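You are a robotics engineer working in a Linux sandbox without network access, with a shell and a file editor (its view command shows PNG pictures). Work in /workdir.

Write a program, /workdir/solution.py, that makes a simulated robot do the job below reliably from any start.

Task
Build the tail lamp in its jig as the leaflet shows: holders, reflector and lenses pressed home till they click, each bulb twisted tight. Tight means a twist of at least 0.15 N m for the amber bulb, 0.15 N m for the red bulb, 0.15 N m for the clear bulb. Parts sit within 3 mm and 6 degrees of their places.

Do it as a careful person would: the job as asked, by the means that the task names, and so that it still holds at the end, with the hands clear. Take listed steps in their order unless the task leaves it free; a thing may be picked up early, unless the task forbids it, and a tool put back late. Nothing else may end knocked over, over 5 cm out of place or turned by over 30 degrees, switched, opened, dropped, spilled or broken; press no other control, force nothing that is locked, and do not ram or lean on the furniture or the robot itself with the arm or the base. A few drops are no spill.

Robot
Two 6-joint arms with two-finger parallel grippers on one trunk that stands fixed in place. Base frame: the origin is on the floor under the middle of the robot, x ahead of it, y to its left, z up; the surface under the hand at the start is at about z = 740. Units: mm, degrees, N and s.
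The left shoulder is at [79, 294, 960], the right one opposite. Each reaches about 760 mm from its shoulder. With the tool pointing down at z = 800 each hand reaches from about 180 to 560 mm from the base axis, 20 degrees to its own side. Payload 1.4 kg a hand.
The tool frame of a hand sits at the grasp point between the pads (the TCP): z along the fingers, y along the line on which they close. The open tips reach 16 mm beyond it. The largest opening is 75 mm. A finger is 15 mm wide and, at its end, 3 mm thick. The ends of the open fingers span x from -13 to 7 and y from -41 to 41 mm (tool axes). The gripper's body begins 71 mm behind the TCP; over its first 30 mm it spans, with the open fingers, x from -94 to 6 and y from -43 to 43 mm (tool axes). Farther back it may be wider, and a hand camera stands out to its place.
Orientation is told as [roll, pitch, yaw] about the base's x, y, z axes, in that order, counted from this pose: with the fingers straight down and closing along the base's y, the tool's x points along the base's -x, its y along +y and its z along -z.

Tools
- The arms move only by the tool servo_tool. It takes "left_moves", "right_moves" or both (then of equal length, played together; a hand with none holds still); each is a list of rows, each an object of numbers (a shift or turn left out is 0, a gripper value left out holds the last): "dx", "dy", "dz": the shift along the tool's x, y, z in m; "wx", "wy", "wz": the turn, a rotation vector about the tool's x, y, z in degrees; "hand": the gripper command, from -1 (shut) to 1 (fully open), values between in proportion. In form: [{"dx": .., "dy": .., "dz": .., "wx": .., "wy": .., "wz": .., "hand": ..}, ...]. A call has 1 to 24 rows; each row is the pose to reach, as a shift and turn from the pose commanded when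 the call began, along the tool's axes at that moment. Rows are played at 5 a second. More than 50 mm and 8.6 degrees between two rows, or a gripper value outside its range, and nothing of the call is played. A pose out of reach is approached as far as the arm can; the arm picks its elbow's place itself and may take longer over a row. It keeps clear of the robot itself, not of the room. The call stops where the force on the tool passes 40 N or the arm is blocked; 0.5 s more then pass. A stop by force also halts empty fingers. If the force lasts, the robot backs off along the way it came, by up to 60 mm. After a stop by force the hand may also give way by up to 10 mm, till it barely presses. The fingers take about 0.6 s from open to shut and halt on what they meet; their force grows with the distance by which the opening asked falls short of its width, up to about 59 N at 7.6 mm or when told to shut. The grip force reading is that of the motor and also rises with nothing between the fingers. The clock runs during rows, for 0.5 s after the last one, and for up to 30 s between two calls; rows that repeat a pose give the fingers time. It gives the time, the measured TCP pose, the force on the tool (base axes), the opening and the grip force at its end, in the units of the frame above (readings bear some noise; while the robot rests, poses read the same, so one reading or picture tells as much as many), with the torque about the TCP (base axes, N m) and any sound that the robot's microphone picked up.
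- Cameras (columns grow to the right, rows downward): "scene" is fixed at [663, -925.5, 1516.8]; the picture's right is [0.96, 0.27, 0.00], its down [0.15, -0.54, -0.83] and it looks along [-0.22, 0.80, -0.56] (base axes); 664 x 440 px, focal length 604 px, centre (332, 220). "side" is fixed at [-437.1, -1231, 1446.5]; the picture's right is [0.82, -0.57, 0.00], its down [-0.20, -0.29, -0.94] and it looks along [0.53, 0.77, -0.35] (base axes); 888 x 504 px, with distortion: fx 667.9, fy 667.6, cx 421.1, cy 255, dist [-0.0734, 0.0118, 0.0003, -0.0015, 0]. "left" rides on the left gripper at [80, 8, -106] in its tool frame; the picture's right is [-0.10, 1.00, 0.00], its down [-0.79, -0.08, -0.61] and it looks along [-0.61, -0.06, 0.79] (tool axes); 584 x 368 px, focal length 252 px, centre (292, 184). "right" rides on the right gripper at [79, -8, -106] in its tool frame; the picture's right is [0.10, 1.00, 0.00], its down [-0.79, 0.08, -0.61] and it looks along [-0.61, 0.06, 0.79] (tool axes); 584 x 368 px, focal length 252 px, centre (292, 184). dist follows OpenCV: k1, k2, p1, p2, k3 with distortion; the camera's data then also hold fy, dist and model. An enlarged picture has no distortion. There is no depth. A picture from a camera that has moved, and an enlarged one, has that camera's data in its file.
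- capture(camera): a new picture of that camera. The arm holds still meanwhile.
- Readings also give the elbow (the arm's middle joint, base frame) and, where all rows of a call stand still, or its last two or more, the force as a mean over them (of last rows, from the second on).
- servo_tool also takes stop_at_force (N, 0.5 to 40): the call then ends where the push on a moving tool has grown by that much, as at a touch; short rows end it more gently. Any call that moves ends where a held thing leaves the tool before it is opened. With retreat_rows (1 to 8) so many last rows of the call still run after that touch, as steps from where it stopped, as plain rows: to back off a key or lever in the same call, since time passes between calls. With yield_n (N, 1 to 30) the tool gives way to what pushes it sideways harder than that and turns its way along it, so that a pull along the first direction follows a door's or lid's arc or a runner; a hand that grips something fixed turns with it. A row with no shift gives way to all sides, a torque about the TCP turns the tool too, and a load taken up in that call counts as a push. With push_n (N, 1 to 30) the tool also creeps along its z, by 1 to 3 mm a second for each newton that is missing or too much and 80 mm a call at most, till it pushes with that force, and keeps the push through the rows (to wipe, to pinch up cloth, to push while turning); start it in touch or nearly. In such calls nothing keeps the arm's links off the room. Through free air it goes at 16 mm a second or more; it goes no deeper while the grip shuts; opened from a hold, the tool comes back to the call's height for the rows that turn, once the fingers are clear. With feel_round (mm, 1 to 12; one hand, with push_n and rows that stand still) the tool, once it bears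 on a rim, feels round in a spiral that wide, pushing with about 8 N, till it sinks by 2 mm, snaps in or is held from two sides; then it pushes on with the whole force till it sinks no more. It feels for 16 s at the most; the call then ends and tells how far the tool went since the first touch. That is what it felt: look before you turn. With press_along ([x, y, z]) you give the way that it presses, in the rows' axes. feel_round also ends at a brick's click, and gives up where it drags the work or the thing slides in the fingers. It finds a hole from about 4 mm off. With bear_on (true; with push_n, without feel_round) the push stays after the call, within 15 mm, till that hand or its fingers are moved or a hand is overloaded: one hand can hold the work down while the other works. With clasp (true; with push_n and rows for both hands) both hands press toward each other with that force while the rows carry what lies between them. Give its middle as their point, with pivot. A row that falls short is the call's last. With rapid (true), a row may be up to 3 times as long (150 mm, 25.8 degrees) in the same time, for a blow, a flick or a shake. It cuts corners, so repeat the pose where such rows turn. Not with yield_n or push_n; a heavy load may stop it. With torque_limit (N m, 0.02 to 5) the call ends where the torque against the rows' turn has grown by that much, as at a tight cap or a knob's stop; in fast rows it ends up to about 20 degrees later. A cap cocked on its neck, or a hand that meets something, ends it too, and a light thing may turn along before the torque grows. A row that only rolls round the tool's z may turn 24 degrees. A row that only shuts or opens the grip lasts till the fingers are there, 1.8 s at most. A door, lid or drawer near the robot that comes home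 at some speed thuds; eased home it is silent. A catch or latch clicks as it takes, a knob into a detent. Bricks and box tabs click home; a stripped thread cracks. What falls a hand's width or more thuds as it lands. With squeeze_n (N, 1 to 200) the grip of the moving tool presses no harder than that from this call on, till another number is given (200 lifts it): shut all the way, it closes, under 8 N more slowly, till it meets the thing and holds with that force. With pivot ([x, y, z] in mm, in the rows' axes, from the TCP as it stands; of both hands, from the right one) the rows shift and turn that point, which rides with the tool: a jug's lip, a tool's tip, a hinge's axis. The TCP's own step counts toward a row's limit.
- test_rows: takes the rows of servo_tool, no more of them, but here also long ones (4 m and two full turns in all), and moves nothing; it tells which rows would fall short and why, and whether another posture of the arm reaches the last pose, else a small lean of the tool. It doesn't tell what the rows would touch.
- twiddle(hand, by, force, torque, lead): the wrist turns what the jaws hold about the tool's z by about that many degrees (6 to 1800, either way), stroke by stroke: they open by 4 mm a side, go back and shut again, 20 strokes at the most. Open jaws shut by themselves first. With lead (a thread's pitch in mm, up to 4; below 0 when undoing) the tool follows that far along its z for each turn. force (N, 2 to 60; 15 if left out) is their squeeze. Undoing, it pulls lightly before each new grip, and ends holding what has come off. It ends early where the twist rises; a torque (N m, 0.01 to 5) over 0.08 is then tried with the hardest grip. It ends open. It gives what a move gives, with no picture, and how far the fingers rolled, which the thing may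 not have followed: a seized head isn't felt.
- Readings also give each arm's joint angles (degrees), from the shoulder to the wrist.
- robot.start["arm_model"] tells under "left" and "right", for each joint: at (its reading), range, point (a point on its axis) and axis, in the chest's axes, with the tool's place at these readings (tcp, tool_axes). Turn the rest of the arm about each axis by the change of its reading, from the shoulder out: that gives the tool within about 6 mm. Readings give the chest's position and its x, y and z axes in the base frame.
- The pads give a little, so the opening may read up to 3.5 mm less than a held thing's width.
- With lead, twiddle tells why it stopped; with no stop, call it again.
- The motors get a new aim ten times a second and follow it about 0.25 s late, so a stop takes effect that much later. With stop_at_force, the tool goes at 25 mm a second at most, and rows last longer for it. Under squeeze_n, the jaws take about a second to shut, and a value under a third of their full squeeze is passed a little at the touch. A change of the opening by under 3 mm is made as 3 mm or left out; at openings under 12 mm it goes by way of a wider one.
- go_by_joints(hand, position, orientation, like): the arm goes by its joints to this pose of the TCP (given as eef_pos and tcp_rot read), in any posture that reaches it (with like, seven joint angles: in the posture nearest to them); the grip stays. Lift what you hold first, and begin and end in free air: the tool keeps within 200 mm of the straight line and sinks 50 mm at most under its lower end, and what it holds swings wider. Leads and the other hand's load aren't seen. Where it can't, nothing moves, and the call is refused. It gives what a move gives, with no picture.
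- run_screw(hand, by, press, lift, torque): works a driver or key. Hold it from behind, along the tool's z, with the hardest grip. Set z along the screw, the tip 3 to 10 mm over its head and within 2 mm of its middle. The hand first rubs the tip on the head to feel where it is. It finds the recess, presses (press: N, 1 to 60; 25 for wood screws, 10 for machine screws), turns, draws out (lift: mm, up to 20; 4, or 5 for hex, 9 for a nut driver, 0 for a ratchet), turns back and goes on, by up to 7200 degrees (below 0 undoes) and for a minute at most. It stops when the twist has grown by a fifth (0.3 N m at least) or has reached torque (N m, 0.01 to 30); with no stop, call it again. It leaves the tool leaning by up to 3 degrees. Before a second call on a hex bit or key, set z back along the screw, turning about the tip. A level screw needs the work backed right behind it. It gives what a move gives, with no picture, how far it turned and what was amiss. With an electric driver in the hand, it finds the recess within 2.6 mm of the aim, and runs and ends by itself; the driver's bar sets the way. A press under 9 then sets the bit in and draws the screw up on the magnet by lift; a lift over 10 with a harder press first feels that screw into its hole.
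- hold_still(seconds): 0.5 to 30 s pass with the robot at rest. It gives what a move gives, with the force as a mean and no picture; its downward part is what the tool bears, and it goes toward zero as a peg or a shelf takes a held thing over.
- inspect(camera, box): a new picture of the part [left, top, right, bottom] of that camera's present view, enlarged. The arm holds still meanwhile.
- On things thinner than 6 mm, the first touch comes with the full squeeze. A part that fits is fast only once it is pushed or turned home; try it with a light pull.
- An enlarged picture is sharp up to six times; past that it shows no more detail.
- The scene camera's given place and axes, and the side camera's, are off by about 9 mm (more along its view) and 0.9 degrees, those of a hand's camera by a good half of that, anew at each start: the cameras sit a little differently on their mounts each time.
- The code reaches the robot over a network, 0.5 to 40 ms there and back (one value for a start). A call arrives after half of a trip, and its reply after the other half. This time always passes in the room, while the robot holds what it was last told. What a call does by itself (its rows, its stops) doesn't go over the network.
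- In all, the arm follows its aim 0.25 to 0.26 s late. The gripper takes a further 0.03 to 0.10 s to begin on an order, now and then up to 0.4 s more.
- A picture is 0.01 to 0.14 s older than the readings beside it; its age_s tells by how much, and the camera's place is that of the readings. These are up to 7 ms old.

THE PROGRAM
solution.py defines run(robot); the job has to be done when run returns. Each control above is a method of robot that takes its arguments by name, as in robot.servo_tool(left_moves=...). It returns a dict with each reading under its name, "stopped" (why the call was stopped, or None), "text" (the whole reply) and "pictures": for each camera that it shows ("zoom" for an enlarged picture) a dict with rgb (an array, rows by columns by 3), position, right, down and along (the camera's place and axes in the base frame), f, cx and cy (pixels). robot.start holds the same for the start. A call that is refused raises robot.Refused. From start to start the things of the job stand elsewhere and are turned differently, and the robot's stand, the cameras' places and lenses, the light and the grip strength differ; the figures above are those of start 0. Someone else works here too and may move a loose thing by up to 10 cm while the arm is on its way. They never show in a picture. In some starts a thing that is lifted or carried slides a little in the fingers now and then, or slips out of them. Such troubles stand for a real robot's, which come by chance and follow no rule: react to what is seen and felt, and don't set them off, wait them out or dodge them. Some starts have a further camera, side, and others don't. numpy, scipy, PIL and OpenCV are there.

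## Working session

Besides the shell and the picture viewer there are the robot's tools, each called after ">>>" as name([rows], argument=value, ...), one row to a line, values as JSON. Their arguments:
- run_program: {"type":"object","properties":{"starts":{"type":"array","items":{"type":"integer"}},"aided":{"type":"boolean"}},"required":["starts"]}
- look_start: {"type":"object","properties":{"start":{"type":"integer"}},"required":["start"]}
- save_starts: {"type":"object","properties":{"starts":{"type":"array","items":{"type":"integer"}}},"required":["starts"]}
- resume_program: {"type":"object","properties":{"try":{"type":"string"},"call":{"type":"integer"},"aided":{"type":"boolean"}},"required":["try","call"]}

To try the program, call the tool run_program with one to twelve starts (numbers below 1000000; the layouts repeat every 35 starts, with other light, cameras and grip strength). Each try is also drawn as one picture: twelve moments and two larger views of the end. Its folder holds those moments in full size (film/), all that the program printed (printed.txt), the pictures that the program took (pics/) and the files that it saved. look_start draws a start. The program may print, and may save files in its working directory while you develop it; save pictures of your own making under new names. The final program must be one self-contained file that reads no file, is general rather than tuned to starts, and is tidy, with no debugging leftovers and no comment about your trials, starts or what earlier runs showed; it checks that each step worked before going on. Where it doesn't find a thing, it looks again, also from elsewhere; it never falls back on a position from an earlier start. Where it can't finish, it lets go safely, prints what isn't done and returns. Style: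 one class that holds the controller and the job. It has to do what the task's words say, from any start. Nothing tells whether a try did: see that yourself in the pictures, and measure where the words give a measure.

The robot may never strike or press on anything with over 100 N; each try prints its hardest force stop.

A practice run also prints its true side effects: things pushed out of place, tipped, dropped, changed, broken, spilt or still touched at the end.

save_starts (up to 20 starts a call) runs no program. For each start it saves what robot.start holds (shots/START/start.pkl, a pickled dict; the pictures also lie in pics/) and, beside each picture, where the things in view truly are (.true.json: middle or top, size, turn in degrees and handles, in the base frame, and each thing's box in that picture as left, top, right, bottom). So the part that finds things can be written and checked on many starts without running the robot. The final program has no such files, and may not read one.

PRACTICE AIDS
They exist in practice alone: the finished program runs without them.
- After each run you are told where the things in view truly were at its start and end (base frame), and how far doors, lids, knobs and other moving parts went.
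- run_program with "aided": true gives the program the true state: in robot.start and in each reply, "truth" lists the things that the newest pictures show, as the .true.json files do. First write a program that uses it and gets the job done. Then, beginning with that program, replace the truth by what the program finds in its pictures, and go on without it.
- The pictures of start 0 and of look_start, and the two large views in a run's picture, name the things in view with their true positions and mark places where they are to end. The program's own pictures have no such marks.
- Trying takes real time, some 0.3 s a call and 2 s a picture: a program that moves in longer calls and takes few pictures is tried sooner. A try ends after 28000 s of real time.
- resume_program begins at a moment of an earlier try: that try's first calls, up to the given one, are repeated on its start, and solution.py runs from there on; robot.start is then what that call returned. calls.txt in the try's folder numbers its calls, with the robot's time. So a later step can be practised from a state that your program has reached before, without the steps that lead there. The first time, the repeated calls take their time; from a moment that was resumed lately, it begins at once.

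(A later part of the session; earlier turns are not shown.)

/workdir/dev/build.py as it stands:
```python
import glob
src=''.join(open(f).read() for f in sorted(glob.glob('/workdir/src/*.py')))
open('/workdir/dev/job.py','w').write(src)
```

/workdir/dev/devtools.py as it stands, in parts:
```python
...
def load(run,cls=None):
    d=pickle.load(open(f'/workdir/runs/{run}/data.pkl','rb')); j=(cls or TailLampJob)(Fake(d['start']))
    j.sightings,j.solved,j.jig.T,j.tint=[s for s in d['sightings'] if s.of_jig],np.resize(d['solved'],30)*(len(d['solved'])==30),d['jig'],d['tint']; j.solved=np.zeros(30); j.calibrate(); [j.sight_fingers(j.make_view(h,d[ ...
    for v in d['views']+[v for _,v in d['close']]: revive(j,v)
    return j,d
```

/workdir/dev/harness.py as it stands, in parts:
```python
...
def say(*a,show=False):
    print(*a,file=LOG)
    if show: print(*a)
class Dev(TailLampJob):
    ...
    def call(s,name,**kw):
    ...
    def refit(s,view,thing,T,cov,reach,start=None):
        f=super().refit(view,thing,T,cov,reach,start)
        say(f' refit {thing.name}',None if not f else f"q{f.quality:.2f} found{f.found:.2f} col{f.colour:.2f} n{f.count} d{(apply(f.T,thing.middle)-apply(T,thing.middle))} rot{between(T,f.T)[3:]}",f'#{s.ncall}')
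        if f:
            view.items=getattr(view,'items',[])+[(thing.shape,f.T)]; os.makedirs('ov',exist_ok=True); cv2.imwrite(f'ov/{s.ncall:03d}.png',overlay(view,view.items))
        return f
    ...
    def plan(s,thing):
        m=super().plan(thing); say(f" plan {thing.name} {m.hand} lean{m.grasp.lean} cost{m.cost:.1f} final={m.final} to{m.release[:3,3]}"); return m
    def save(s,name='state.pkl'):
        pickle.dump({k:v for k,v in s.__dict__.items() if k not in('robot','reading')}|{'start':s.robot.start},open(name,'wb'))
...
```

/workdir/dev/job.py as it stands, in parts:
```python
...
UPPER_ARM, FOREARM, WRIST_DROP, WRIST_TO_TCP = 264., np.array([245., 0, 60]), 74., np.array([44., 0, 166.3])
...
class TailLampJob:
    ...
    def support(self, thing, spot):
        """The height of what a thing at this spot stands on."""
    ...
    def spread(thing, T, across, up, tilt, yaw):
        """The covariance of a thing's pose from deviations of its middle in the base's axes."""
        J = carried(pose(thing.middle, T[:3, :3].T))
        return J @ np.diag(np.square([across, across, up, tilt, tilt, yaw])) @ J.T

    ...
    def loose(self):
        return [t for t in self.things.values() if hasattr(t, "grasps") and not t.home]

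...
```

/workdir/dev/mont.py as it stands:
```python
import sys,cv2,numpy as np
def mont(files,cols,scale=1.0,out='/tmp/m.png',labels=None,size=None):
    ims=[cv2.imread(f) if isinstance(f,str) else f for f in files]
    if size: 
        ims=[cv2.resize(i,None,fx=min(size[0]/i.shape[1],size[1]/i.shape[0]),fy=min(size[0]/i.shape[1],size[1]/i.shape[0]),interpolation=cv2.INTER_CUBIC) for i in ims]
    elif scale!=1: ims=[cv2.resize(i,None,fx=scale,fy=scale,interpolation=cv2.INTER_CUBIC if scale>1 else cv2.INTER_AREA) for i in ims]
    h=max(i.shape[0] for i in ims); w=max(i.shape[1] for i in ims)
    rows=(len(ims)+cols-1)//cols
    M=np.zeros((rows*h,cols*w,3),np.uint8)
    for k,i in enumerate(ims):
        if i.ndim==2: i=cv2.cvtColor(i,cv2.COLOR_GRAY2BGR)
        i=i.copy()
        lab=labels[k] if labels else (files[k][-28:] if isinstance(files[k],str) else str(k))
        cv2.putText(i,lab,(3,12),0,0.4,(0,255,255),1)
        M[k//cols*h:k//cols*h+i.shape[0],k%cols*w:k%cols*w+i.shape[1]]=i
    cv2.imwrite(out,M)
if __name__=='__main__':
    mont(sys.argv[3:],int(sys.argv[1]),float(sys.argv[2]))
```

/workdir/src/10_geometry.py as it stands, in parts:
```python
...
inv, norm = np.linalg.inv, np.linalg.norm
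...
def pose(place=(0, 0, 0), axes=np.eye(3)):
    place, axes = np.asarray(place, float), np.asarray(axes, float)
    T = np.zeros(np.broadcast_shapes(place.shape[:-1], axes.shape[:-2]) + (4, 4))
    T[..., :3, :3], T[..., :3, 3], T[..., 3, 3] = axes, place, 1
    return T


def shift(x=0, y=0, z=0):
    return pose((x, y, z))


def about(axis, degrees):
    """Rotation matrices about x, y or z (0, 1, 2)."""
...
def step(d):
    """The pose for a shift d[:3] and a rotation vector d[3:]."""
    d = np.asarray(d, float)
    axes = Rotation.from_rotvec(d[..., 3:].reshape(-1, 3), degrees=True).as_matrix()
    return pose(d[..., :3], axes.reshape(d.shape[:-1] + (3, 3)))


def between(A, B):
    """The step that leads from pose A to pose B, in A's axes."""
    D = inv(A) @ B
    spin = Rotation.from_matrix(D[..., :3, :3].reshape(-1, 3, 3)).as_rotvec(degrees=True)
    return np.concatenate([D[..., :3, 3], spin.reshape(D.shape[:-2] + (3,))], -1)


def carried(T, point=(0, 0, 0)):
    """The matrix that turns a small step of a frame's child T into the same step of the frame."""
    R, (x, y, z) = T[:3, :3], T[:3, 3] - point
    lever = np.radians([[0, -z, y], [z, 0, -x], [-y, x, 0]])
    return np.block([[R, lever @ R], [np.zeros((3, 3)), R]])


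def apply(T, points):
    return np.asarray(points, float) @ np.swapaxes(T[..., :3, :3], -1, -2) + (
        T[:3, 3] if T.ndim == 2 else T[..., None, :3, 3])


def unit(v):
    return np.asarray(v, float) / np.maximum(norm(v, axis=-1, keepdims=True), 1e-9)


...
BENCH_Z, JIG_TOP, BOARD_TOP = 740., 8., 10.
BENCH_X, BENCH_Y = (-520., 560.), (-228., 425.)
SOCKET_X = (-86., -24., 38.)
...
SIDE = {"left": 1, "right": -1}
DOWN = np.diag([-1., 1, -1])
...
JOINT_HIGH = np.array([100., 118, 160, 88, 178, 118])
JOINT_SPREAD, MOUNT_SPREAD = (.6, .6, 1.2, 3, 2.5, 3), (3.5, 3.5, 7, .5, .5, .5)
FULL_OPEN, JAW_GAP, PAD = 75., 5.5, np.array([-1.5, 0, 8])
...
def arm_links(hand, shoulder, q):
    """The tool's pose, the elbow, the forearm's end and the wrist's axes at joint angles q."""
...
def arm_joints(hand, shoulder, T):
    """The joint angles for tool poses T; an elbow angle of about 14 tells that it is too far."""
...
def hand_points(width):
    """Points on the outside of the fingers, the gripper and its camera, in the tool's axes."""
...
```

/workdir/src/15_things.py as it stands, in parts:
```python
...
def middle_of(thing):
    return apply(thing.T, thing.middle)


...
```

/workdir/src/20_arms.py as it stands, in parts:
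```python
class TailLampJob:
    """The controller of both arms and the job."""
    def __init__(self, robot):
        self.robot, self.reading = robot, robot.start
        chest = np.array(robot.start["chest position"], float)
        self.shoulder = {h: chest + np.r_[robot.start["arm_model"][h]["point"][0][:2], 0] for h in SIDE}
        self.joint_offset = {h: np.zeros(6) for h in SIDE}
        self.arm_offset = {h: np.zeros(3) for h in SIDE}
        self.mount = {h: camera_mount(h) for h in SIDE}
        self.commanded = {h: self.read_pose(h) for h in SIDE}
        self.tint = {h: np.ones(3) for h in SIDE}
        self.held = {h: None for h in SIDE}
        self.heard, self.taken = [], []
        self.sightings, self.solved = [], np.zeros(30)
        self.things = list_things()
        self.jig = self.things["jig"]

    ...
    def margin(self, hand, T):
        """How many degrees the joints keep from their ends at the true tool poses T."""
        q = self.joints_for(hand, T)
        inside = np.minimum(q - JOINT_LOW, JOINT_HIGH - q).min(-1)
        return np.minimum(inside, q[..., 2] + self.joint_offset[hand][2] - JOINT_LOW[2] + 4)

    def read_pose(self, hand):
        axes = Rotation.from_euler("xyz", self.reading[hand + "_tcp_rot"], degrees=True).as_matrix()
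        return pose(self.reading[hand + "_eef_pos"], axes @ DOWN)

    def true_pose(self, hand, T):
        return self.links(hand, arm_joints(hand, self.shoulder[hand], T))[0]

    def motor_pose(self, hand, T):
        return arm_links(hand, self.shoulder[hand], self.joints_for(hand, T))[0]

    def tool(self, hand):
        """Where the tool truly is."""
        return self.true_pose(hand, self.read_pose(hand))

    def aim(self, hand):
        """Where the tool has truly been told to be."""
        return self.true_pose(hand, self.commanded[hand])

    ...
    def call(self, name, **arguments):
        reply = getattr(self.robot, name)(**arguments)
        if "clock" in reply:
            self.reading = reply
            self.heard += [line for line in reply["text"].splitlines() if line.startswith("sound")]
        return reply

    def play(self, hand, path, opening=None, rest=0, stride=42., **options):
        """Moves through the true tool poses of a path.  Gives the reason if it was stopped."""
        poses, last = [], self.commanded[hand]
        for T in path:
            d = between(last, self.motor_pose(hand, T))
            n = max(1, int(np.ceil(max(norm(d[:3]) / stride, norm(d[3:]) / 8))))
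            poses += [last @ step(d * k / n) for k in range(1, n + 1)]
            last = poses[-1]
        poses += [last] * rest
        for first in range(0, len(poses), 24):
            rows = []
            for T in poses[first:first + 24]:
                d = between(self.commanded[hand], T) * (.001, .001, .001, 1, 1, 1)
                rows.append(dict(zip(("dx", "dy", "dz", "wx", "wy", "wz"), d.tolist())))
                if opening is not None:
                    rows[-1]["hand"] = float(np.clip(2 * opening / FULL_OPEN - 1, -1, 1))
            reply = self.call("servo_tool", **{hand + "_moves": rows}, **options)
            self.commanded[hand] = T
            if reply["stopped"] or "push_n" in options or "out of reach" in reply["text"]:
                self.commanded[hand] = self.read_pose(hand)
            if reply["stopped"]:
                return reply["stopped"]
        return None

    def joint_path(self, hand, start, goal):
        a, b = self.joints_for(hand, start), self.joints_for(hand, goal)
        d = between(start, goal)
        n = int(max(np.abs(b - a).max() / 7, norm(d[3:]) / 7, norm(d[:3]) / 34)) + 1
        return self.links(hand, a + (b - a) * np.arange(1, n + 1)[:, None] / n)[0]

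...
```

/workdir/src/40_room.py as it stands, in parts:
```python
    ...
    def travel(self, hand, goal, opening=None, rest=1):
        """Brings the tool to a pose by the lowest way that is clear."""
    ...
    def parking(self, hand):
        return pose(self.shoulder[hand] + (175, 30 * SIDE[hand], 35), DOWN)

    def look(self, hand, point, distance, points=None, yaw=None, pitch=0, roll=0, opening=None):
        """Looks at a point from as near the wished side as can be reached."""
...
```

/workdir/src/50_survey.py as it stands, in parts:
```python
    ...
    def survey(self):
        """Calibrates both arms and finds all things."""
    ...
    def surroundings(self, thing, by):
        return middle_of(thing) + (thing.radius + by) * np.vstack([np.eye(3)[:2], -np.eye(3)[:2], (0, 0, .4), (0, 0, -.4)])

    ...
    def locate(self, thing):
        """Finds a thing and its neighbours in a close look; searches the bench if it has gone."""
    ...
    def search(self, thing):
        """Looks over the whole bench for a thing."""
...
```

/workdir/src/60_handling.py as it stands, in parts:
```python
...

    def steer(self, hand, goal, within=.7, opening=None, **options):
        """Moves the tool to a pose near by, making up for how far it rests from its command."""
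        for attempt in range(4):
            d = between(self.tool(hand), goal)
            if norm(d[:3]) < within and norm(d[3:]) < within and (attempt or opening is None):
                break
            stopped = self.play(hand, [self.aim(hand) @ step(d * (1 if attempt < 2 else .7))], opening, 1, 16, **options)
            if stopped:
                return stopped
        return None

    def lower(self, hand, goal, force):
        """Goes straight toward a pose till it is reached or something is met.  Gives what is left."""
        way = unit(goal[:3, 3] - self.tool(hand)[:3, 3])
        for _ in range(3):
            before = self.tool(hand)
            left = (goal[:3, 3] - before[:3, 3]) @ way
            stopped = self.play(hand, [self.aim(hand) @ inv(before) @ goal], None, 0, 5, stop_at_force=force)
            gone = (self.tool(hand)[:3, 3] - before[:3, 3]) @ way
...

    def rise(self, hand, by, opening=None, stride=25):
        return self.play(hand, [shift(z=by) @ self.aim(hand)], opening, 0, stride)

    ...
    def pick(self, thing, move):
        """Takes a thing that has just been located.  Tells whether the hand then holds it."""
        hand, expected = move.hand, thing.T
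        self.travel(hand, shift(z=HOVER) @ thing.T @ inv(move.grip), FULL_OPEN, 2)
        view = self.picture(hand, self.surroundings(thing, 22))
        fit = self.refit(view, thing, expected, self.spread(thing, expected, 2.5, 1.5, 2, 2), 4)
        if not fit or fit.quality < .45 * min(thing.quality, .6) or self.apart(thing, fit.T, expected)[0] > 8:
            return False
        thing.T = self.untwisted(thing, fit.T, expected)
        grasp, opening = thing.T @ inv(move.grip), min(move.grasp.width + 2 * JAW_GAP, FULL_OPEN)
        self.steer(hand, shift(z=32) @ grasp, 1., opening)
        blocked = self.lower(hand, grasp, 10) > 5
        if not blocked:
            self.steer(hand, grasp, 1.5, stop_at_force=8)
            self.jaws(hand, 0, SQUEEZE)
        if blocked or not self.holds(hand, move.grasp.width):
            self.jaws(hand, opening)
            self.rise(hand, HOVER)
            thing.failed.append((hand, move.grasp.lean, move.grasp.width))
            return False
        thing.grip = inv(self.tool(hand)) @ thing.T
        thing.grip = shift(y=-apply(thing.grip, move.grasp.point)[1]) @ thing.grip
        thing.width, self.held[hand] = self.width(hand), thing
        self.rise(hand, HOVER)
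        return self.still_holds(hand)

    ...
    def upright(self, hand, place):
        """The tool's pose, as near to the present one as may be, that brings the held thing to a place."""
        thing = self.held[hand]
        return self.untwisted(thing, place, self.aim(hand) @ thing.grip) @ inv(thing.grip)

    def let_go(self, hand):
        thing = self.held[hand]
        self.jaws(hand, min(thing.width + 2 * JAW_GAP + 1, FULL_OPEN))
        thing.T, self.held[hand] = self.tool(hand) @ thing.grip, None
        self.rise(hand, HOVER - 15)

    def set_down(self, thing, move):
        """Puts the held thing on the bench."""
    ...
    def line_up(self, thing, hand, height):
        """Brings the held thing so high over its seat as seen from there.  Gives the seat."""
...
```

```bash
cd /workdir; python3 - <<'E'
p='src/20_arms.py'; s=open(p).read()
a=s.index("    def play("); b=s.index("    def joint_path")
s=s[:a]+'''    def play(self, hand, path, opening=None, rest=0, stride=40., **options):
        """Moves through the true tool poses of a path.  Gives the reason if it was stopped.

        Each joint is commanded ahead by the angle that its friction holds it back."""
        shoulder, wanted = self.shoulder[hand], self.wanted[hand]
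        poses = subdivide(wanted, [self.motor_pose(hand, T) for T in path], stride, 7.2)
        ahead, q = [], arm_joints(hand, shoulder, wanted)
        for T in poses:
            q, before = arm_joints(hand, shoulder, T), q
            self.sense[hand] = np.clip(self.sense[hand] + (q - before) / .08, -1, 1)
            ahead.append(arm_links(hand, shoulder, q + FRICTION * self.sense[hand])[0])
        ahead = subdivide(self.commanded[hand], ahead, 49, 8.5)
        ahead += (ahead or [self.commanded[hand]])[-1:] * rest
        self.wanted[hand], stopped = (poses or [wanted])[-1], None
        for first in range(0, len(ahead), 24):
            rows = []
            for T in ahead[first:first + 24]:
                d = between(self.commanded[hand], T) * (.001, .001, .001, 1, 1, 1)
                rows.append(dict(zip(("dx", "dy", "dz", "wx", "wy", "wz"), d.tolist())))
                if opening is not None:
                    rows[-1]["hand"] = float(np.clip(2 * opening / FULL_OPEN - 1, -1, 1))
            stopped = self.call("servo_tool", **{hand + "_moves": rows}, **options)["stopped"]
            self.commanded[hand] = T
            if stopped:
                break
        if stopped or rest > 1 or "push_n" in options:
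            self.take_stock(hand, stopped or "push_n" in options)
        return stopped

    def take_stock(self, hand, slack=True):
        """Goes on from where the arm has come to rest."""
        self.wanted[hand] = self.read_pose(hand)
        self.sense[hand] = self.sense[hand] * (not slack)
        q = arm_joints(hand, self.shoulder[hand], self.wanted[hand])
        self.commanded[hand] = arm_links(hand, self.shoulder[hand], q + FRICTION * self.sense[hand])[0]

'''+s[b:]
s=s.replace('''        self.commanded = {h: self.read_pose(h) for h in SIDE}
''','''        self.wanted = {h: self.read_pose(h) for h in SIDE}
        self.commanded = dict(self.wanted)
        self.sense = {h: np.zeros(6) for h in SIDE}
''')
s=s.replace('''        """Where the tool has truly been told to be."""
        return self.true_pose(hand, self.commanded[hand])''','''        """Where the tool is truly meant to be."""
        return self.true_pose(hand, self.wanted[hand])''')
open(p,'w').write(s)
p='src/10_geometry.py'; s=open(p).read()
s=s.replace('''def carried(''','''def subdivide(start, poses, stride, angle):
    """The poses with as many more between them as keep each step within a stride and an angle."""
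    out = []
    for A, B in zip([start, *poses], poses):
        d = between(A, B)
        n = max(1, int(np.ceil(max(norm(d[:3]) / stride, norm(d[3:]) / angle))))
        out += [A @ step(d * k / n) for k in range(1, n + 1)]
    return out


def carried(''')
s=s.replace("JOINT_SPREAD, MOUNT","FRICTION = np.array([.04, .3, .16, .38, .4, .4])\nJOINT_SPREAD, MOUNT")
open(p,'w').write(s)
p='src/60_handling.py'; s=open(p).read()
a=s.index("    def steer("); b=s.index("    def rise(")
s=s[:a]+'''    def steer(self, hand, goal, within=.7, opening=None, **options):
        """Moves the tool to a pose near by, and again if it rests too far from it."""
        for _ in range(4):
            stopped = self.play(hand, [goal], opening, 2, 14, **options)
            miss = between(self.tool(hand), goal)
            if stopped or norm(miss[:2]) < within and abs(miss[2]) < 2 * within and norm(miss[3:]) < 1.5 * within:
                break
        return stopped

    def lower(self, hand, goal, force):
        """Goes straight down to a pose or till something is met.  Gives the height that is left."""
        for _ in range(3):
            before = self.tool(hand)[2, 3]
            if not self.play(hand, [goal], None, 2, 5, stop_at_force=force) or before - self.tool(hand)[2, 3] < 2.5:
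                break
        return self.tool(hand)[2, 3] - goal[2, 3]

'''+s[b:]
s=s.replace('''        self.steer(hand, shift(z=32) @ grasp, 1., opening)
        blocked = self.lower(hand, grasp, 10) > 5
        if not blocked:
            self.steer(hand, grasp, 1.5, stop_at_force=8)
''','''        self.steer(hand, shift(z=32) @ grasp, 1.5, opening)
        blocked = self.lower(hand, grasp, 10) > 5
        if not blocked:
            if norm(between(self.tool(hand), grasp)[:3]) > 1.8:
                self.steer(hand, grasp, 1.5, stop_at_force=10)
''')
open(p,'w').write(s)
E
python3 dev/build.py
cat > solution.py <<'E'
import sys
sys.path.insert(0,'/workdir/dev')
from harness import *
def move(j,t):
    for k in range(4):
        if not j.locate(t): return None
        m=j.plan(t)
        if not j.pick(t,m): continue
        if m.final: return m
        aside=t.aside; j.set_down(t,m)
        if aside: return None
def bring(j,t,entry):
    m=move(j,t); h=m.hand
    j.travel(h,shift(z=entry+30)@m.release,rest=2)
    seat=j.line_up(t,h,entry+30)
    j.steer(h,shift(z=entry+5)@j.upright(h,seat),1.5)
    seat=j.line_up(t,h,entry+5)
    j.steer(h,shift(z=entry+1.5)@j.upright(h,seat))
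    say('goal',j.upright(h,seat)[:3,3],'left',j.lower(h,shift(z=-3)@j.upright(h,seat),8)-3,show=True)
    return h,seat
def run(robot):
    j=Dev(robot); j.survey(); say('surveyed',j.ncall,show=True)
    for t in j.loose():
        if t.kind!='housing' and j.support(t,middle_of(t))==748: t.aside=True; move(j,t)
    t=j.things['housing']; h,seat=bring(j,t,11)
    j.let_go(h)
    say(between(j.jig.T,t.T),show=True); t.T=j.jig.T.copy(); t.home=True
    t=j.things['green holder']; h,seat=bring(j,t,12)
    j.play(h,[],None,1); j.save(); say('saved',j.ncall,show=True)
    for n in (5,10,15,20,25):
        j.play(h,[],None,6,push_n=n); say(j.reading['text'][-300:])
    j.let_go(h); t.T=seat; t.home=True
    v=j.look(h,middle_of(t),185,j.surroundings(t,30),-90,-10,opening=75); f=j.refit(v,t,t.T,j.spread(t,t.T,1,4,2,2),4)
E
```

```text
(no output)
```

>>> run_program(starts=[0], aided=true)

```text
start 0: the program ran to its end; ended at 226 s after 137 calls; force stops 0; side effects: tl housing is still touched; tl housing does not stay where it was left; picture: runs/013_start0/film.png
truly, at the start (base frame, mm): tail lamp housing middle [278.0, 122.0, 752.0], turned 90.0 degrees; green bulb holder middle [217.0, 132.0, 755.0], turned 96.0 degrees; blue bulb holder middle [359.0, 9.0, 756.0], turned 94.0 degrees; yellow bulb holder middle [436.0, 128.0, 763.0], turned -170.0 degrees; amber bulb middle [259.0, -201.0, 751.0], turned 123.0 degrees; red bulb middle [419.0, 75.0, 759.0], turned 36.0 degrees; clear bulb middle [482.0, -176.0, 761.0], turned -83.0 degrees; red reflector middle [598.0, -161.0, 747.0], turned -116.0 degrees; amber lens middle [361.0, 349.0, 768.0], turned -20.0 degrees; red lens middle [552.0, 135.0, 768.0], turned 80.0 degrees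; clear lens middle [543.0, 332.0, 768.0], turned -153.0 degrees; bulb board middle [406.0, -224.0, 751.0], turned -89.0 degrees; tail lamp leaflet middle [730.0, 116.0, 873.0], turned -97.0 degrees; orange lead middle [277.0, -455.0, 743.0]; white lead middle [366.0, -455.0, 743.0]; green lead middle [454.0, -455.0, 743.0]
truly, at the end (base frame, mm): tail lamp housing middle [452.0, 102.0, 801.0], turned -90.0 degrees; green bulb holder middle [451.0, 188.0, 806.0], turned 81.0 degrees; blue bulb holder middle [359.0, 9.0, 756.0], turned 94.0 degrees; yellow bulb holder middle [328.0, -74.0, 755.0], turned -123.0 degrees; amber bulb middle [259.0, -201.0, 751.0], turned 123.0 degrees; red bulb middle [445.0, 408.0, 751.0], turned -16.0 degrees; clear bulb middle [482.0, -176.0, 761.0], turned -83.0 degrees; red reflector middle [598.0, -161.0, 747.0], turned -116.0 degrees; amber lens middle [361.0, 349.0, 768.0], turned -20.0 degrees; red lens middle [552.0, 135.0, 768.0], turned 80.0 degrees; clear lens middle [543.0, 332.0, 768.0], turned -153.0 degrees; tail lamp leaflet middle [730.0, 116.0, 873.0], turned -97.0 degrees; orange lead middle [277.0, -455.0, 743.0]; white lead middle [366.0, -455.0, 743.0]; bulb board middle [406.0, -224.0, 751.0], turned -89.0 degrees; orange plug middle [256.0, -553.0, 747.0], turned -180.0 degrees
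surveyed 42
goal [448.2 127.7 766.6] left 0.8443220424961737
[ 2.7  0.9  0.2  0.4 -0.4 -0.2]
goal [447.6 184.4 785.1] left 6.163387813145391
saved 128
```

```bash
cd /workdir/runs/013_start0; awk '/plan housing/{f=1} f' log.txt | grep -v '^left_\|^right_' | cut -c1-420 | tail -62; ls ov
```

```text
  #105 t178 r 3  at[219.7 129.6 851.9] F[ 1.5  1.  -0.4] w36.8 g0.0 
 plan green holder right lean120 cost74.2 final=False to[ 248.5 -100.6  761.6]
  #106 t182 r 24  at[180.9 122.6 841.7] F[ 0.9  0.  -0.7] w74.8 g0.0 right hand out of reach, approached as far as the arm can: row 12 (row 12: the arm would meet the robot's body; short by 1.0 mm and 4.0 degrees)
  #107 t183 r 2  at[181.3 122.2 841.3] F[1.8 1.  0. ] w74.8 g0.0 
 accept green holder True q0.40 at[214.1 134.2 756.3] tilt1 err[-2.9  2.2  1.3] ttilt0 #108
 plan green holder left lean0 cost0.1 final=True to[447.2 188.3 788.3]
  #109 t188 r 17  at[ 236.1 -329.3  998.4] F[0.5 0.3 1. ] w74.8 g0.0 
  #110 t191 l 16  at[209.4 141.9 839.5] F[ 0.8  0.1 -0.2] w74.8 g0.1 left hand out of reach, approached as far as the arm can: row 14 (row 14: the arm would meet the robot's body; short by 5.0 mm and 0.0 degrees)
 refit green holder q0.17 found0.28 col0.60 n322 d[ 0.7 -1.   0.9] rot[1.5 0.7 0. ] #111
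 plan green holder left lean0 cost0.1 final=True to[447.2 188.3 788.3]
  #112 t194 l 12  at[231.1 125.7 855.5] F[-0.3  0.1 -0.8] w74.8 g0.1 
 accept green holder True q0.38 at[213.2 131.5 755.8] tilt1 err[-3.8 -0.5  0.8] ttilt0 #113
 plan green holder left lean0 cost0.1 final=True to[447.2 188.3 788.3]
  #114 t198 l 11  at[208.7 137.3 843.7] F[ 0.5 -0.6  0.4] w74.8 g0.1 left hand out of reach, approached as far as the arm can: row 9 (row 9: the arm would meet the robot's body; short by 6.0 mm and 0.0 degrees)
 refit green holder q0.83 found0.96 col0.86 n321 d[ 1.  -3.3 -0.2] rot[-0.   0.8 -0.2] #115
  #116 t199 l 5  at[212.5 133.3 841. ] F[-0.7 -0.3  0.6] w36.8 g0.0 left hand out of reach, approached as far as the arm can: row 1 (row 1: the arm would meet the robot's body; short by 11.0 mm and 1.0 degrees)
  #117 t200 l 5  at[213.3 130.5 807.4] F[-0.5  0.1  0.8] w36.8 g0.0 
  #118 t203 l 9 {'stop_at_force': 10} at[214.2 130.2 775.2] F[-0.6  0.7  0.6] w36.8 g0.1 
  #119 t204 l 1 {'squeeze_n': 30.0} at[214.9 129.6 774.2] F[-0.7  0.9  1.9] w24.4 g28.3 
  #120 t205 l 3  at[218.4 127.3 835.1] F[ 0.4 -0.1 -1.2] w24.4 g27.9 
  #121 t208 l 11  at[448.3 187.  828.9] F[-0.1  0.5  0.4] w24.4 g27.4 
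 refit green holder q0.80 found0.88 col0.91 n234 d[-0.2  1.4  0.3] rot[-0.4 -0.3  0.1] #122
 refit housing q0.61 found0.79 col0.78 n312 d[ 0.1 -1.4 -0.3] rot[ 0.2 -0.5 -0.2] #122
  #123 t210 l 4  at[446.9 185.1 802.7] F[ 0.   0.  -0.1] w24.4 g28.3 
 refit green holder q0.78 found0.87 col0.89 n237 d[ 0.  -0.   0.1] rot[0.  0.3 0.1] #124
 refit housing q0.71 found0.87 col0.81 n228 d[-0.2 -2.1 -0.1] rot[ 0.1 -0.9 -0.2] #124
  #125 t211 l 3  at[447.7 184.3 798.9] F[-0.7  1.3  1.1] w24.4 g27.5 
  #126 t212 l 6 {'stop_at_force': 8} at[447.8 186.1 791.8] F[ 0.4 -0.6  2. ] w24.4 g27.4 stopped in row 5 (left hand): the force on the tool changed by as much as was asked; the commanded pose now lies on the row's line, as far along as the tool got
  #127 t214 l 4 {'stop_at_force': 8} at[447.7 185.9 791.3] F[-1.  -0.2  1.9] w24.4 g27.4 stopped in row 3 (left hand): the force on the tool changed by as much as was asked; the commanded pose now lies on the row's line, as far along as the tool got
goal [447.6 184.4 785.1] left 6.163387813145391
  #128 t214 l 1  at[447.7 185.9 791.4] F[-1.3 -0.6 -0.6] w24.4 g27.4 
saved 128
  #129 t216 l 6 {'push_n': 5} at[448.  185.9 790.8] F[-1.1 -0.3  4.9] w24.4 g28.3 
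dth: 74.8
left joints allow a turn about the tool's z of: [50.0, -190.0]
chest position: [-0.2, 0.1, 959.9]
chest axes: [[1.0, 0.0, 0.0001], [0.0, 1.0, 0.0], [-0.0001, 0.0, 1.0]]
  #130 t218 l 6 {'push_n': 10} at[447.7 185.7 789.8] F[-0.7 -1.  11.3] w24.4 g27.5 
8
left joints allow a turn about the tool's z of: [50.0, -190.0]
chest position: [-0.2, -0.0, 959.9]
chest axes: [[1.0, 0.0, 0.0002], [0.0, 1.0, 0.0001], [-0.0002, -0.0001, 1.0]]
  #131 t220 l 6 {'push_n': 15} at[447.5 186.4 789.2] F[-0.6 -1.6 15.2] w24.4 g28.2 
8
left joints allow a turn about the tool's z of: [50.0, -190.0]
chest position: [-0.3, -0.0, 959.9]
chest axes: [[1.0, 0.0, 0.0002], [0.0, 1.0, 0.0001], [-0.0002, -0.0001, 1.0]]
  #132 t221 l 6 {'push_n': 20} at[447.4 187.1 781.9] F[-0.8 -1.8 17.6] w24.4 g27.8 heard: snap
_force: 0.1
left joints allow a turn about the tool's z of: [50.0, -190.0]
chest position: [-0.3, -0.0, 959.9]
chest axes: [[1.0, 0.0, 0.0003], [0.0, 1.0, 0.0002], [-0.0003, -0.0002, 1.0]]
heard: snap
  #133 t223 l 6 {'push_n': 25} at[446.1 188.1 779.1] F[-1.8 -3.4 25.3] w24.4 g27.5 
8
left joints allow a turn about the tool's z of: [50.0, -190.0]
chest position: [-0.4, -0.1, 959.9]
chest axes: [[1.0, 0.0, 0.0004], [0.0, 1.0, 0.0002], [-0.0004, -0.0002, 1.0]]
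  #134 t224 l 1 {'squeeze_n': 200} at[447.6 188.6 778.4] F[-2.2 -2.8 24.7] w34.9 g0.0 
  #135 t225 l 2  at[449.2 186.1 809.6] F[ 0.6 -0.6 -3. ] w34.9 g0.1 
  #136 t226 l 4  at[452.  190.3 819.7] F[ 1.9 -0.5 -2.6] w35.3 g0.1 
 refit green holder q0.03 found0.13 col0.24 n338 d[-0.4 -0.2 -2. ] rot[ 1.1 -1.6 -0.1] #137
047.png
053.png
062.png
068.png
076.png
083.png
085.png
098.png
111.png
115.png
122.png
124.png
137.png
```

View /workdir/runs/013_start0/film.png

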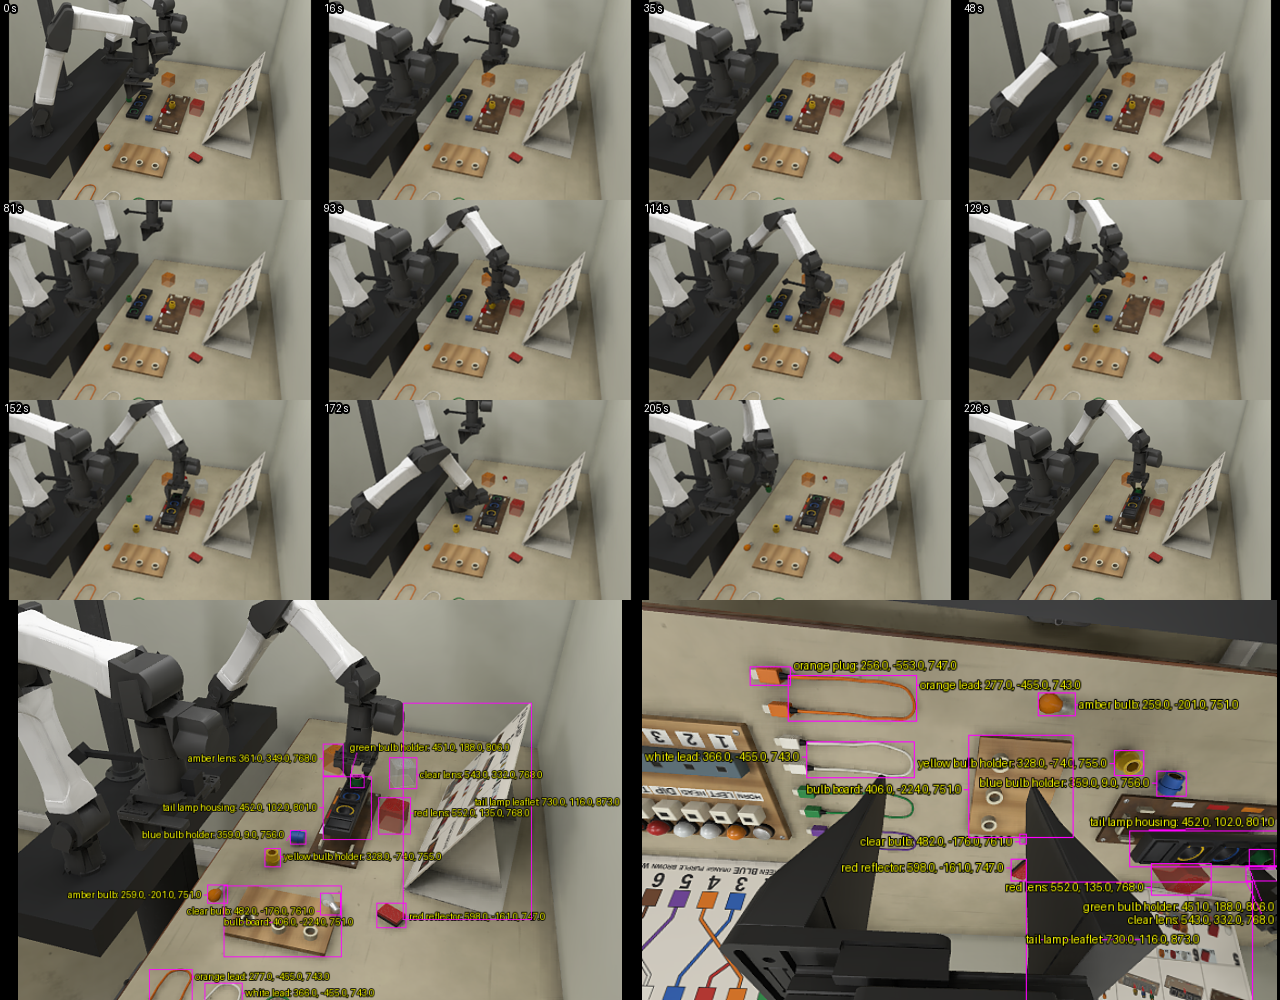

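```bash
cd /workdir/runs/013_start0; awk '/surveyed/{f=1} /#105/{f=0} f' log.txt | grep -v '^left_\|^right_' | cut -c1-170 | grep -v "^  #.* [0-9]*  at.*g[0-9.]* $"
```

```text
surveyed 42
 plan yellow holder left lean0 cost5.0 final=False to[323.5 -79.2 775. ]
 accept yellow holder True q0.79 at[432.9 129.4 764.2] tilt1 err[-3.1  1.4  1.2] ttilt0 #45
 accept red bulb True q0.68 at[415.4  75.3 757.3] tilt81 err[-3.6  0.3 -1.7] ttilt81 #45
 plan yellow holder left lean0 cost5.0 final=False to[323.5 -79.2 775. ]
 refit yellow holder q0.92 found0.98 col0.94 n323 d[ 2.8 -1.1 -0.2] rot[0.  0.4 0.8] #47
  #49 t92 l 9 {'stop_at_force': 10} at[434.  128.7 784.1] F[-0.4  0.4 -0.6] w36.7 g0.1 
  #50 t93 l 1 {'squeeze_n': 30.0} at[434.2 129.  783.7] F[0.1 0.7 2.8] w24.6 g28.7 
 refit yellow holder q0.70 found0.73 col0.96 n237 d[ 0.6 -0.1 -2.2] rot[-0.2 -0.1 -0.1] #53
  #55 t101 l 6 {'stop_at_force': 6} at[321.8 -78.6 780.3] F[-0.6  0.7  3.1] w24.5 g29.3 stopped in row 5 (left hand): the force on the tool changed by as much as was aske
  #56 t102 l 4 {'stop_at_force': 6} at[322.3 -78.1 780.1] F[-0.6  0.8  3. ] w24.5 g28.8 stopped in row 3 (left hand): the force on the tool changed by as much as was aske
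  #57 t103 l 1 {'squeeze_n': 200} at[322.2 -78.2 780.1] F[0.3 0.2 0.3] w36.5 g0.1 
 plan red bulb left lean78 cost8.7 final=False to[438.8 426.5 760.4]
 accept red bulb True q0.93 at[417.8  72.4 759.4] tilt81 err[-1.2 -2.6  0.4] ttilt81 #60
 plan red bulb left lean78 cost8.7 final=False to[438.8 426.5 760.4]
 refit red bulb q0.94 found0.99 col0.95 n158 d[-0.   2.   0.5] rot[-0.2 -0.2 -0. ] #62
  #64 t114 l 9 {'stop_at_force': 10} at[405.6  76.7 769.4] F[-1.1  0.7  1. ] w36.5 g0.0 
  #65 t115 l 1 {'squeeze_n': 30.0} at[405.6  76.6 768.2] F[-2.   1.1  1.5] w24.1 g27.4 
 refit red bulb q0.88 found0.93 col0.94 n122 d[-0.8  0.3 -0.4] rot[ 1.5 -1.4 -2.8] #68
  #70 t124 l 6 {'stop_at_force': 6} at[437.8 426.2 758.6] F[-1.1 -0.7  5.1] w24.1 g26.8 
  #71 t124 l 1 {'squeeze_n': 200} at[439.2 426.  756.4] F[-0.8  0.8  0.1] w36.1 g0.1 
 plan housing left lean0 cost4.2 final=True to[447.5 129.3 766.5]
 accept housing True q0.73 at[276.1 123.  752.9] tilt1 err[-1.9  1.   0.9] ttilt0 #74
 accept green holder True q0.47 at[214.7 132.6 755.5] tilt1 err[-2.3  0.6  0.5] ttilt0 #74
 plan housing left lean12 cost4.0 final=True to[447.5 131.  767.1]
 refit housing q0.76 found0.89 col0.85 n750 d[-1.5 -2.5  0. ] rot[-0.5  0.4 -0.2] #76
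  #78 t137 l 9 {'stop_at_force': 10} at[274.5  90.  760.9] F[0.2 0.3 1. ] w69.0 g0.2 
  #79 t138 l 1 {'squeeze_n': 30.0} at[274.9  91.  760.8] F[-1.6  1.4  1.8] w57.8 g30.1 
 refit housing q0.73 found0.88 col0.83 n561 d[ 0.2  0.5 -0.6] rot[-0.1  0.4  0. ] #83
 refit jig q0.71 found1.00 col0.71 n78 d[ 1.6 -0.9 -0.8] rot[-0.1 -0.1  0. ] #83
 refit housing q0.75 found0.87 col0.86 n561 d[-0.  -0.   0.1] rot[-0.1 -0.1 -0. ] #85
 refit jig q0.61 found1.00 col0.61 n103 d[ 0.9 -2.3 -0.8] rot[ 0.4 -0.1 -0.2] #85
  #90 t154 l 5 {'stop_at_force': 8} at[448.1 127.5 767.5] F[-0.6  1.1  2. ] w57.8 g29.5 stopped in row 5 (left hand): the force on the tool changed by as much as was aske
  #91 t155 l 3 {'stop_at_force': 8} at[448.  127.3 767.4] F[0.1 0.  3.4] w57.8 g29.6 stopped in row 3 (left hand): the force on the tool changed by as much as was asked; 
goal [448.2 127.7 766.6] left 0.8443220424961737
  #92 t156 l 1 {'squeeze_n': 200} at[448.2 127.4 767.4] F[-0.1 -0.1 -0.1] w69.9 g0.2 
[ 2.7  0.9  0.2  0.4 -0.4 -0.2]
 plan green holder left lean0 cost0.0 final=True to[447.2 188.3 788.3]
 accept green holder True q0.38 at[213.6 132.2 756. ] tilt176 err[-3.4  0.2  1. ] ttilt0 #95
 plan green holder right lean-120 cost95.9 final=False to[267.9   0.9 760.7]
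 refit green holder q0.55 found0.62 col0.88 n218 d[ 2.6 -1.3  4. ] rot[-0.6  2.5  0.3] #98
  #103 t177 r 10 {'stop_at_force': 10} at[222.2 128.  797.6] F[ 3.6 -1.4  4.6] w36.8 g0.1 stopped in row 3 (right hand): the force on the tool changed by as much as was a
  #104 t177 r 1 {'squeeze_n': 200} at[222.3 128.  797.8] F[ 3.3 -1.5  5.4] w36.8 g0.0 
```

```bash
cd /workdir/runs/013_start0; python3 /workdir/dev/mont.py 2 1 ov/098.png ov/115.png ov/122.png ov/124.png
```

```text
(no output)
```

View /tmp/m.png

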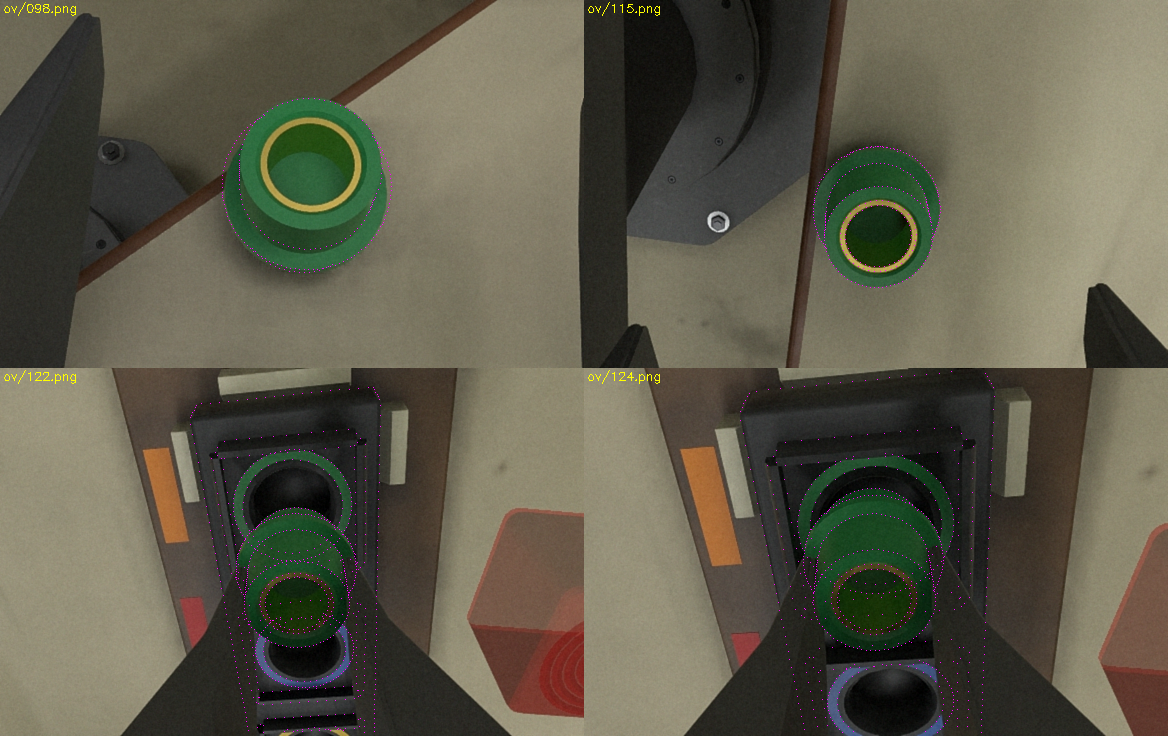

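```bash
cd /workdir; sed -i 's/BENCH_X, BENCH_Y = (-520., 560.), (-228., 425.)/BENCH_X, BENCH_Y = (-520., 560.), (-256., 425.)/' src/10_geometry.py
sed -i 's/line.startswith("sound")/line.startswith("heard")/' src/20_arms.py
python3 dev/build.py
cat > solution.py <<'E'
import sys
sys.path.insert(0,'/workdir/dev')
from harness import *
def run(robot):
    j=TailLampJob(robot); out=[]; rng=np.random.default_rng(0)
    for h in SIDE: j.play(h,j.joint_path(h,j.aim(h),j.parking(h)),None,2)
    for h in SIDE:
        j.play(h,j.joint_path(h,j.aim(h),pose((380,SIDE[h]*180,900),about(2,-SIDE[h]*20)@DOWN)),None,2)
        n=0
        while n<450:
            T=pose((rng.uniform(170,380),SIDE[h]*rng.uniform(-330,500),rng.uniform(755,900)),about(2,rng.uniform(-180,180))@about(1,rng.uniform(-55,55)*rng.choice([0,.5,1]))@DOWN)
            if j.margin(h,T)<3: continue
            n+=1
            d=between(j.commanded[h],T)*(.001,.001,.001,1,1,1)
            r=robot.test_rows(**{h+'_moves':[dict(zip(("dx","dy","dz","wx","wy","wz"),d.tolist()))]})
            out.append((h,T,r['text']))
        j.play(h,j.joint_path(h,j.aim(h),j.parking(h)),None,2)
    pickle.dump((out,j.shoulder),open('tr.pkl','wb'))
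E
```

```text
(no output)
```

>>> run_program(starts=[0])

```text
start 0: the program ran to its end; ended at 41 s after 906 calls; force stops 0; side effects: none; picture: runs/014_start0/film.png
truly, at the start (base frame, mm): tail lamp housing middle [278.0, 122.0, 752.0], turned 90.0 degrees; green bulb holder middle [217.0, 132.0, 755.0], turned 96.0 degrees; blue bulb holder middle [359.0, 9.0, 756.0], turned 94.0 degrees; yellow bulb holder middle [436.0, 128.0, 763.0], turned -170.0 degrees; amber bulb middle [259.0, -201.0, 751.0], turned 123.0 degrees; red bulb middle [419.0, 75.0, 759.0], turned 36.0 degrees; clear bulb middle [482.0, -176.0, 761.0], turned -83.0 degrees; red reflector middle [598.0, -161.0, 747.0], turned -116.0 degrees; amber lens middle [361.0, 349.0, 768.0], turned -20.0 degrees; red lens middle [552.0, 135.0, 768.0], turned 80.0 degrees; clear lens middle [543.0, 332.0, 768.0], turned -153.0 degrees; bulb board middle [406.0, -224.0, 751.0], turned -89.0 degrees; tail lamp leaflet middle [730.0, 116.0, 873.0], turned -97.0 degrees; orange lead middle [277.0, -455.0, 743.0]; white lead middle [366.0, -455.0, 743.0]; green lead middle [454.0, -455.0, 743.0]
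truly, at the end (base frame, mm): tail lamp housing middle [278.0, 122.0, 752.0], turned 90.0 degrees; green bulb holder middle [217.0, 132.0, 755.0], turned 96.0 degrees; blue bulb holder middle [359.0, 9.0, 756.0], turned 94.0 degrees; yellow bulb holder middle [436.0, 128.0, 763.0], turned -170.0 degrees; amber bulb middle [259.0, -201.0, 751.0], turned 123.0 degrees; red bulb middle [419.0, 75.0, 759.0], turned 36.0 degrees; clear bulb middle [482.0, -176.0, 761.0], turned -83.0 degrees; red reflector middle [598.0, -161.0, 747.0], turned -116.0 degrees; amber lens middle [361.0, 349.0, 768.0], turned -20.0 degrees; red lens middle [552.0, 135.0, 768.0], turned 80.0 degrees; clear lens middle [543.0, 332.0, 768.0], turned -153.0 degrees; orange lead middle [277.0, -455.0, 743.0]; white lead middle [366.0, -455.0, 743.0]; bulb board middle [406.0, -224.0, 751.0], turned -89.0 degrees; orange plug middle [256.0, -553.0, 747.0], turned -180.0 degrees; orange plug middle [298.0, -553.0, 747.0], turned -180.0 degrees
```

```bash
cd /workdir/dev; cat > /tmp/tr.py <<'E'
import sys,re,collections; sys.path.insert(0,'/workdir/dev')
from devtools import *
out,sh=pickle.load(open('/workdir/runs/014_start0/tr.pkl','rb'))
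C=collections.Counter(re.sub(r'-?[\d.]+','N',t)[:230] for _,_,t in out)
for k,v in C.most_common(8): print(v,k.replace('\n',' | '))
print(sh)
E
python3 /tmp/tr.py
```

```text
724 every row is in reach
46 right hand would fall short: row N (row N: the arm would meet the robot's body; short by N mm and N degrees; no clear posture reaches the last pose from here)
44 left hand would fall short: row N (row N: the arm would meet the robot's body; short by N mm and N degrees; no clear posture reaches the last pose from here; it does with the tool turned by [N, N, N] degrees about the base axes)
39 left hand would fall short: row N (row N: the arm would meet the robot's body; short by N mm and N degrees; no clear posture reaches the last pose from here)
33 right hand would fall short: row N (row N: the arm would meet the robot's body; short by N mm and N degrees; no clear posture reaches the last pose from here; it does with the tool turned by [N, N, N] degrees about the base axes)
3 right hand would fall short: row N (row N: the arm would meet the other arm; short by N mm and N degrees; no clear posture reaches the last pose from here; it does with the tool turned by [N, N, N] degrees about the base axes)
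2 left hand would fall short: row N (row N: joint N at its end (N is at the shoulder); short by N mm and N degrees; no clear posture reaches the last pose from here; it does with the tool turned by [N, N, N] degrees about the base a
2 left hand would fall short: row N (row N: the arm would meet the other arm; short by N mm and N degrees; no clear posture reaches the last pose from here; it does with the tool turned by [N, N, N] degrees about the base axes)
{'left': array([ 59.9, 300.1, 959.9]), 'right': array([  59.9, -299.9,  959.9])}
```

```bash
cd /workdir/dev; cat > /tmp/tr.py <<'E'
import sys,re,collections; sys.path.insert(0,'/workdir/dev')
from devtools import *
from scipy.optimize import differential_evolution
out,sh=pickle.load(open('/workdir/runs/014_start0/tr.pkl','rb'))
rows=[]
for h,T,t in out:
    if 'at its end' in t or 'other arm' in t: continue
    bad='body' in t
    q=arm_joints(h,sh[h],T); _,elbow,end,wrist=arm_links(h,sh[h],q)
    pts=hand_points(75); pts=pts[pts[:,2]<-30]
    centre=T[:3,3]-T[:3,:3]@WRIST_TO_TCP
    balls=np.stack([end,centre,centre-50*wrist[:,0],centre+55*wrist[:,0]])
    balls=(balls[:,None]+42*np.vstack([np.eye(3),-np.eye(3)])).reshape(-1,3)
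    P=np.vstack([apply(T,pts),balls])*(1,SIDE[h],1)
    m=re.search(r'short by ([\d.]+) mm and ([\d.]+)',t)
    rows.append((bad,P,q,float(m[1]) if m else 0,T[:3,3]*(1,SIDE[h],1),elbow*(1,SIDE[h],1)))
bad=np.array([r[0] for r in rows]); P=np.array([r[1] for r in rows]); Q=np.array([r[2] for r in rows]); E=np.array([r[5] for r in rows])
def parts(x):
    plank=np.maximum(P[...,0]-x[0],P[...,2]-x[1]).min(1)
    own=np.maximum(norm(P[...,:2]-(60,300),axis=-1)-x[2],P[...,2]-x[3]).min(1)
    oth=np.maximum(norm(P[...,:2]-(60,-300),axis=-1)-x[2],P[...,2]-x[3]).min(1)
    S=np.array([60,300,960.]); S=S+20*unit((E-S)*(1,1,0)); d=E-S; t=np.clip(((P-S[:,None])*d[:,None]).sum(-1)/(d*d).sum(-1)[:,None],0,1)
    up=(norm(P-S[:,None]-t[...,None]*d[:,None],axis=-1)-x[4]).min(1)
    col=np.maximum(P[...,0]-x[5],np.abs(P[...,1])-x[6]).min(1)
    return np.array([plank,own,oth,up,col])
def loss(x):
    r=parts(x).min(0); return np.logaddexp(0,np.where(bad,r,-r)/4).clip(0,8).sum()
r=differential_evolution(loss,[(80,220),(840,960),(30,160),(900,1100),(20,140),(0,200),(0,200)],seed=0,maxiter=40,popsize=10)
print(r.x,r.fun); R=parts(r.x); m=R.min(0)
print('bad',bad.sum(),'missed',np.sort(m[bad&(m>0)]).round(),'false',np.sort(m[~bad&(m<0)]).round(),collections.Counter(R.argmin(0)[bad]))
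for k in np.nonzero(bad&(m>8))[0]: print(Q[k].round(),rows[k][3],rows[k][4].round(),R[:,k].round())
E
python3 /tmp/tr.py
```

```text
[ 160.1  855.9   64.2 1045.3   20.7  139.5    2.2] 152.32902357223873
bad 165 missed [ 0.  0.  1.  1.  1.  1.  1.  1.  2.  2.  2.  2.  3.  4.  4.  5.  5.  6.  8. 10. 10. 12. 13. 23. 23. 28. 29. 30. 40.] false [-29. -28. -27. -16. -13. -11.  -9.  -4.  -3.  -3.  -3.  -2.  -2.  -2.  -1.  -1.  -1.  -1.  -1.  -0.  -0.  -0.  -0.  -0.] Counter({np.int64(0): 132, np.int64(4): 15, np.int64(1): 15, np.int64(2): 3})
[ 44. -18. 148.  50.  90. -76.] 10.0 [200. 226. 859.] [ 38.  23. 373.  95. 106.]
[ 55. -13. 146.  51. 100. -66.] 9.0 [199. 221. 864.] [ 30.  29. 330.  97.  69.]
[ 50. -19. 146.  47.  77. -64.] 36.0 [171. 169. 865.] [ 41.  30. 333. 104.  71.]
[ 73.  39.  78.  40.  85. -11.] 14.0 [ 197. -168.  874.] [ 47. 273.  38. 193.  23.]
[ 49.  -5. 134.  51.  67. -90.] 10.0 [188. 112. 870.] [ 44.  83. 281. 140.  40.]
[75. 50. 65. 46. 89. -4.] 47.0 [ 189. -187.  835.] [ 10. 297.  22. 192.  45.]
[ 45.   0. 140.  40.  90.  60.] 6.0 [176. 130. 834.] [ 13.  81. 317. 108.  65.]
[-44. -18. 155.  44.  81.  85.] 20.0 [211. 351. 842.] [ 10.  12. 534.  79. 265.]
[ 54.  -7. 137.  32.  82. -23.] 5.0 [200.  94. 867.] [ 42.  51. 263. 114.  12.]
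[-59.  -4. 140.  52.  81.  50.] 23.0 [192. 405. 864.] [ 28.  49. 571.  80. 318.]
```

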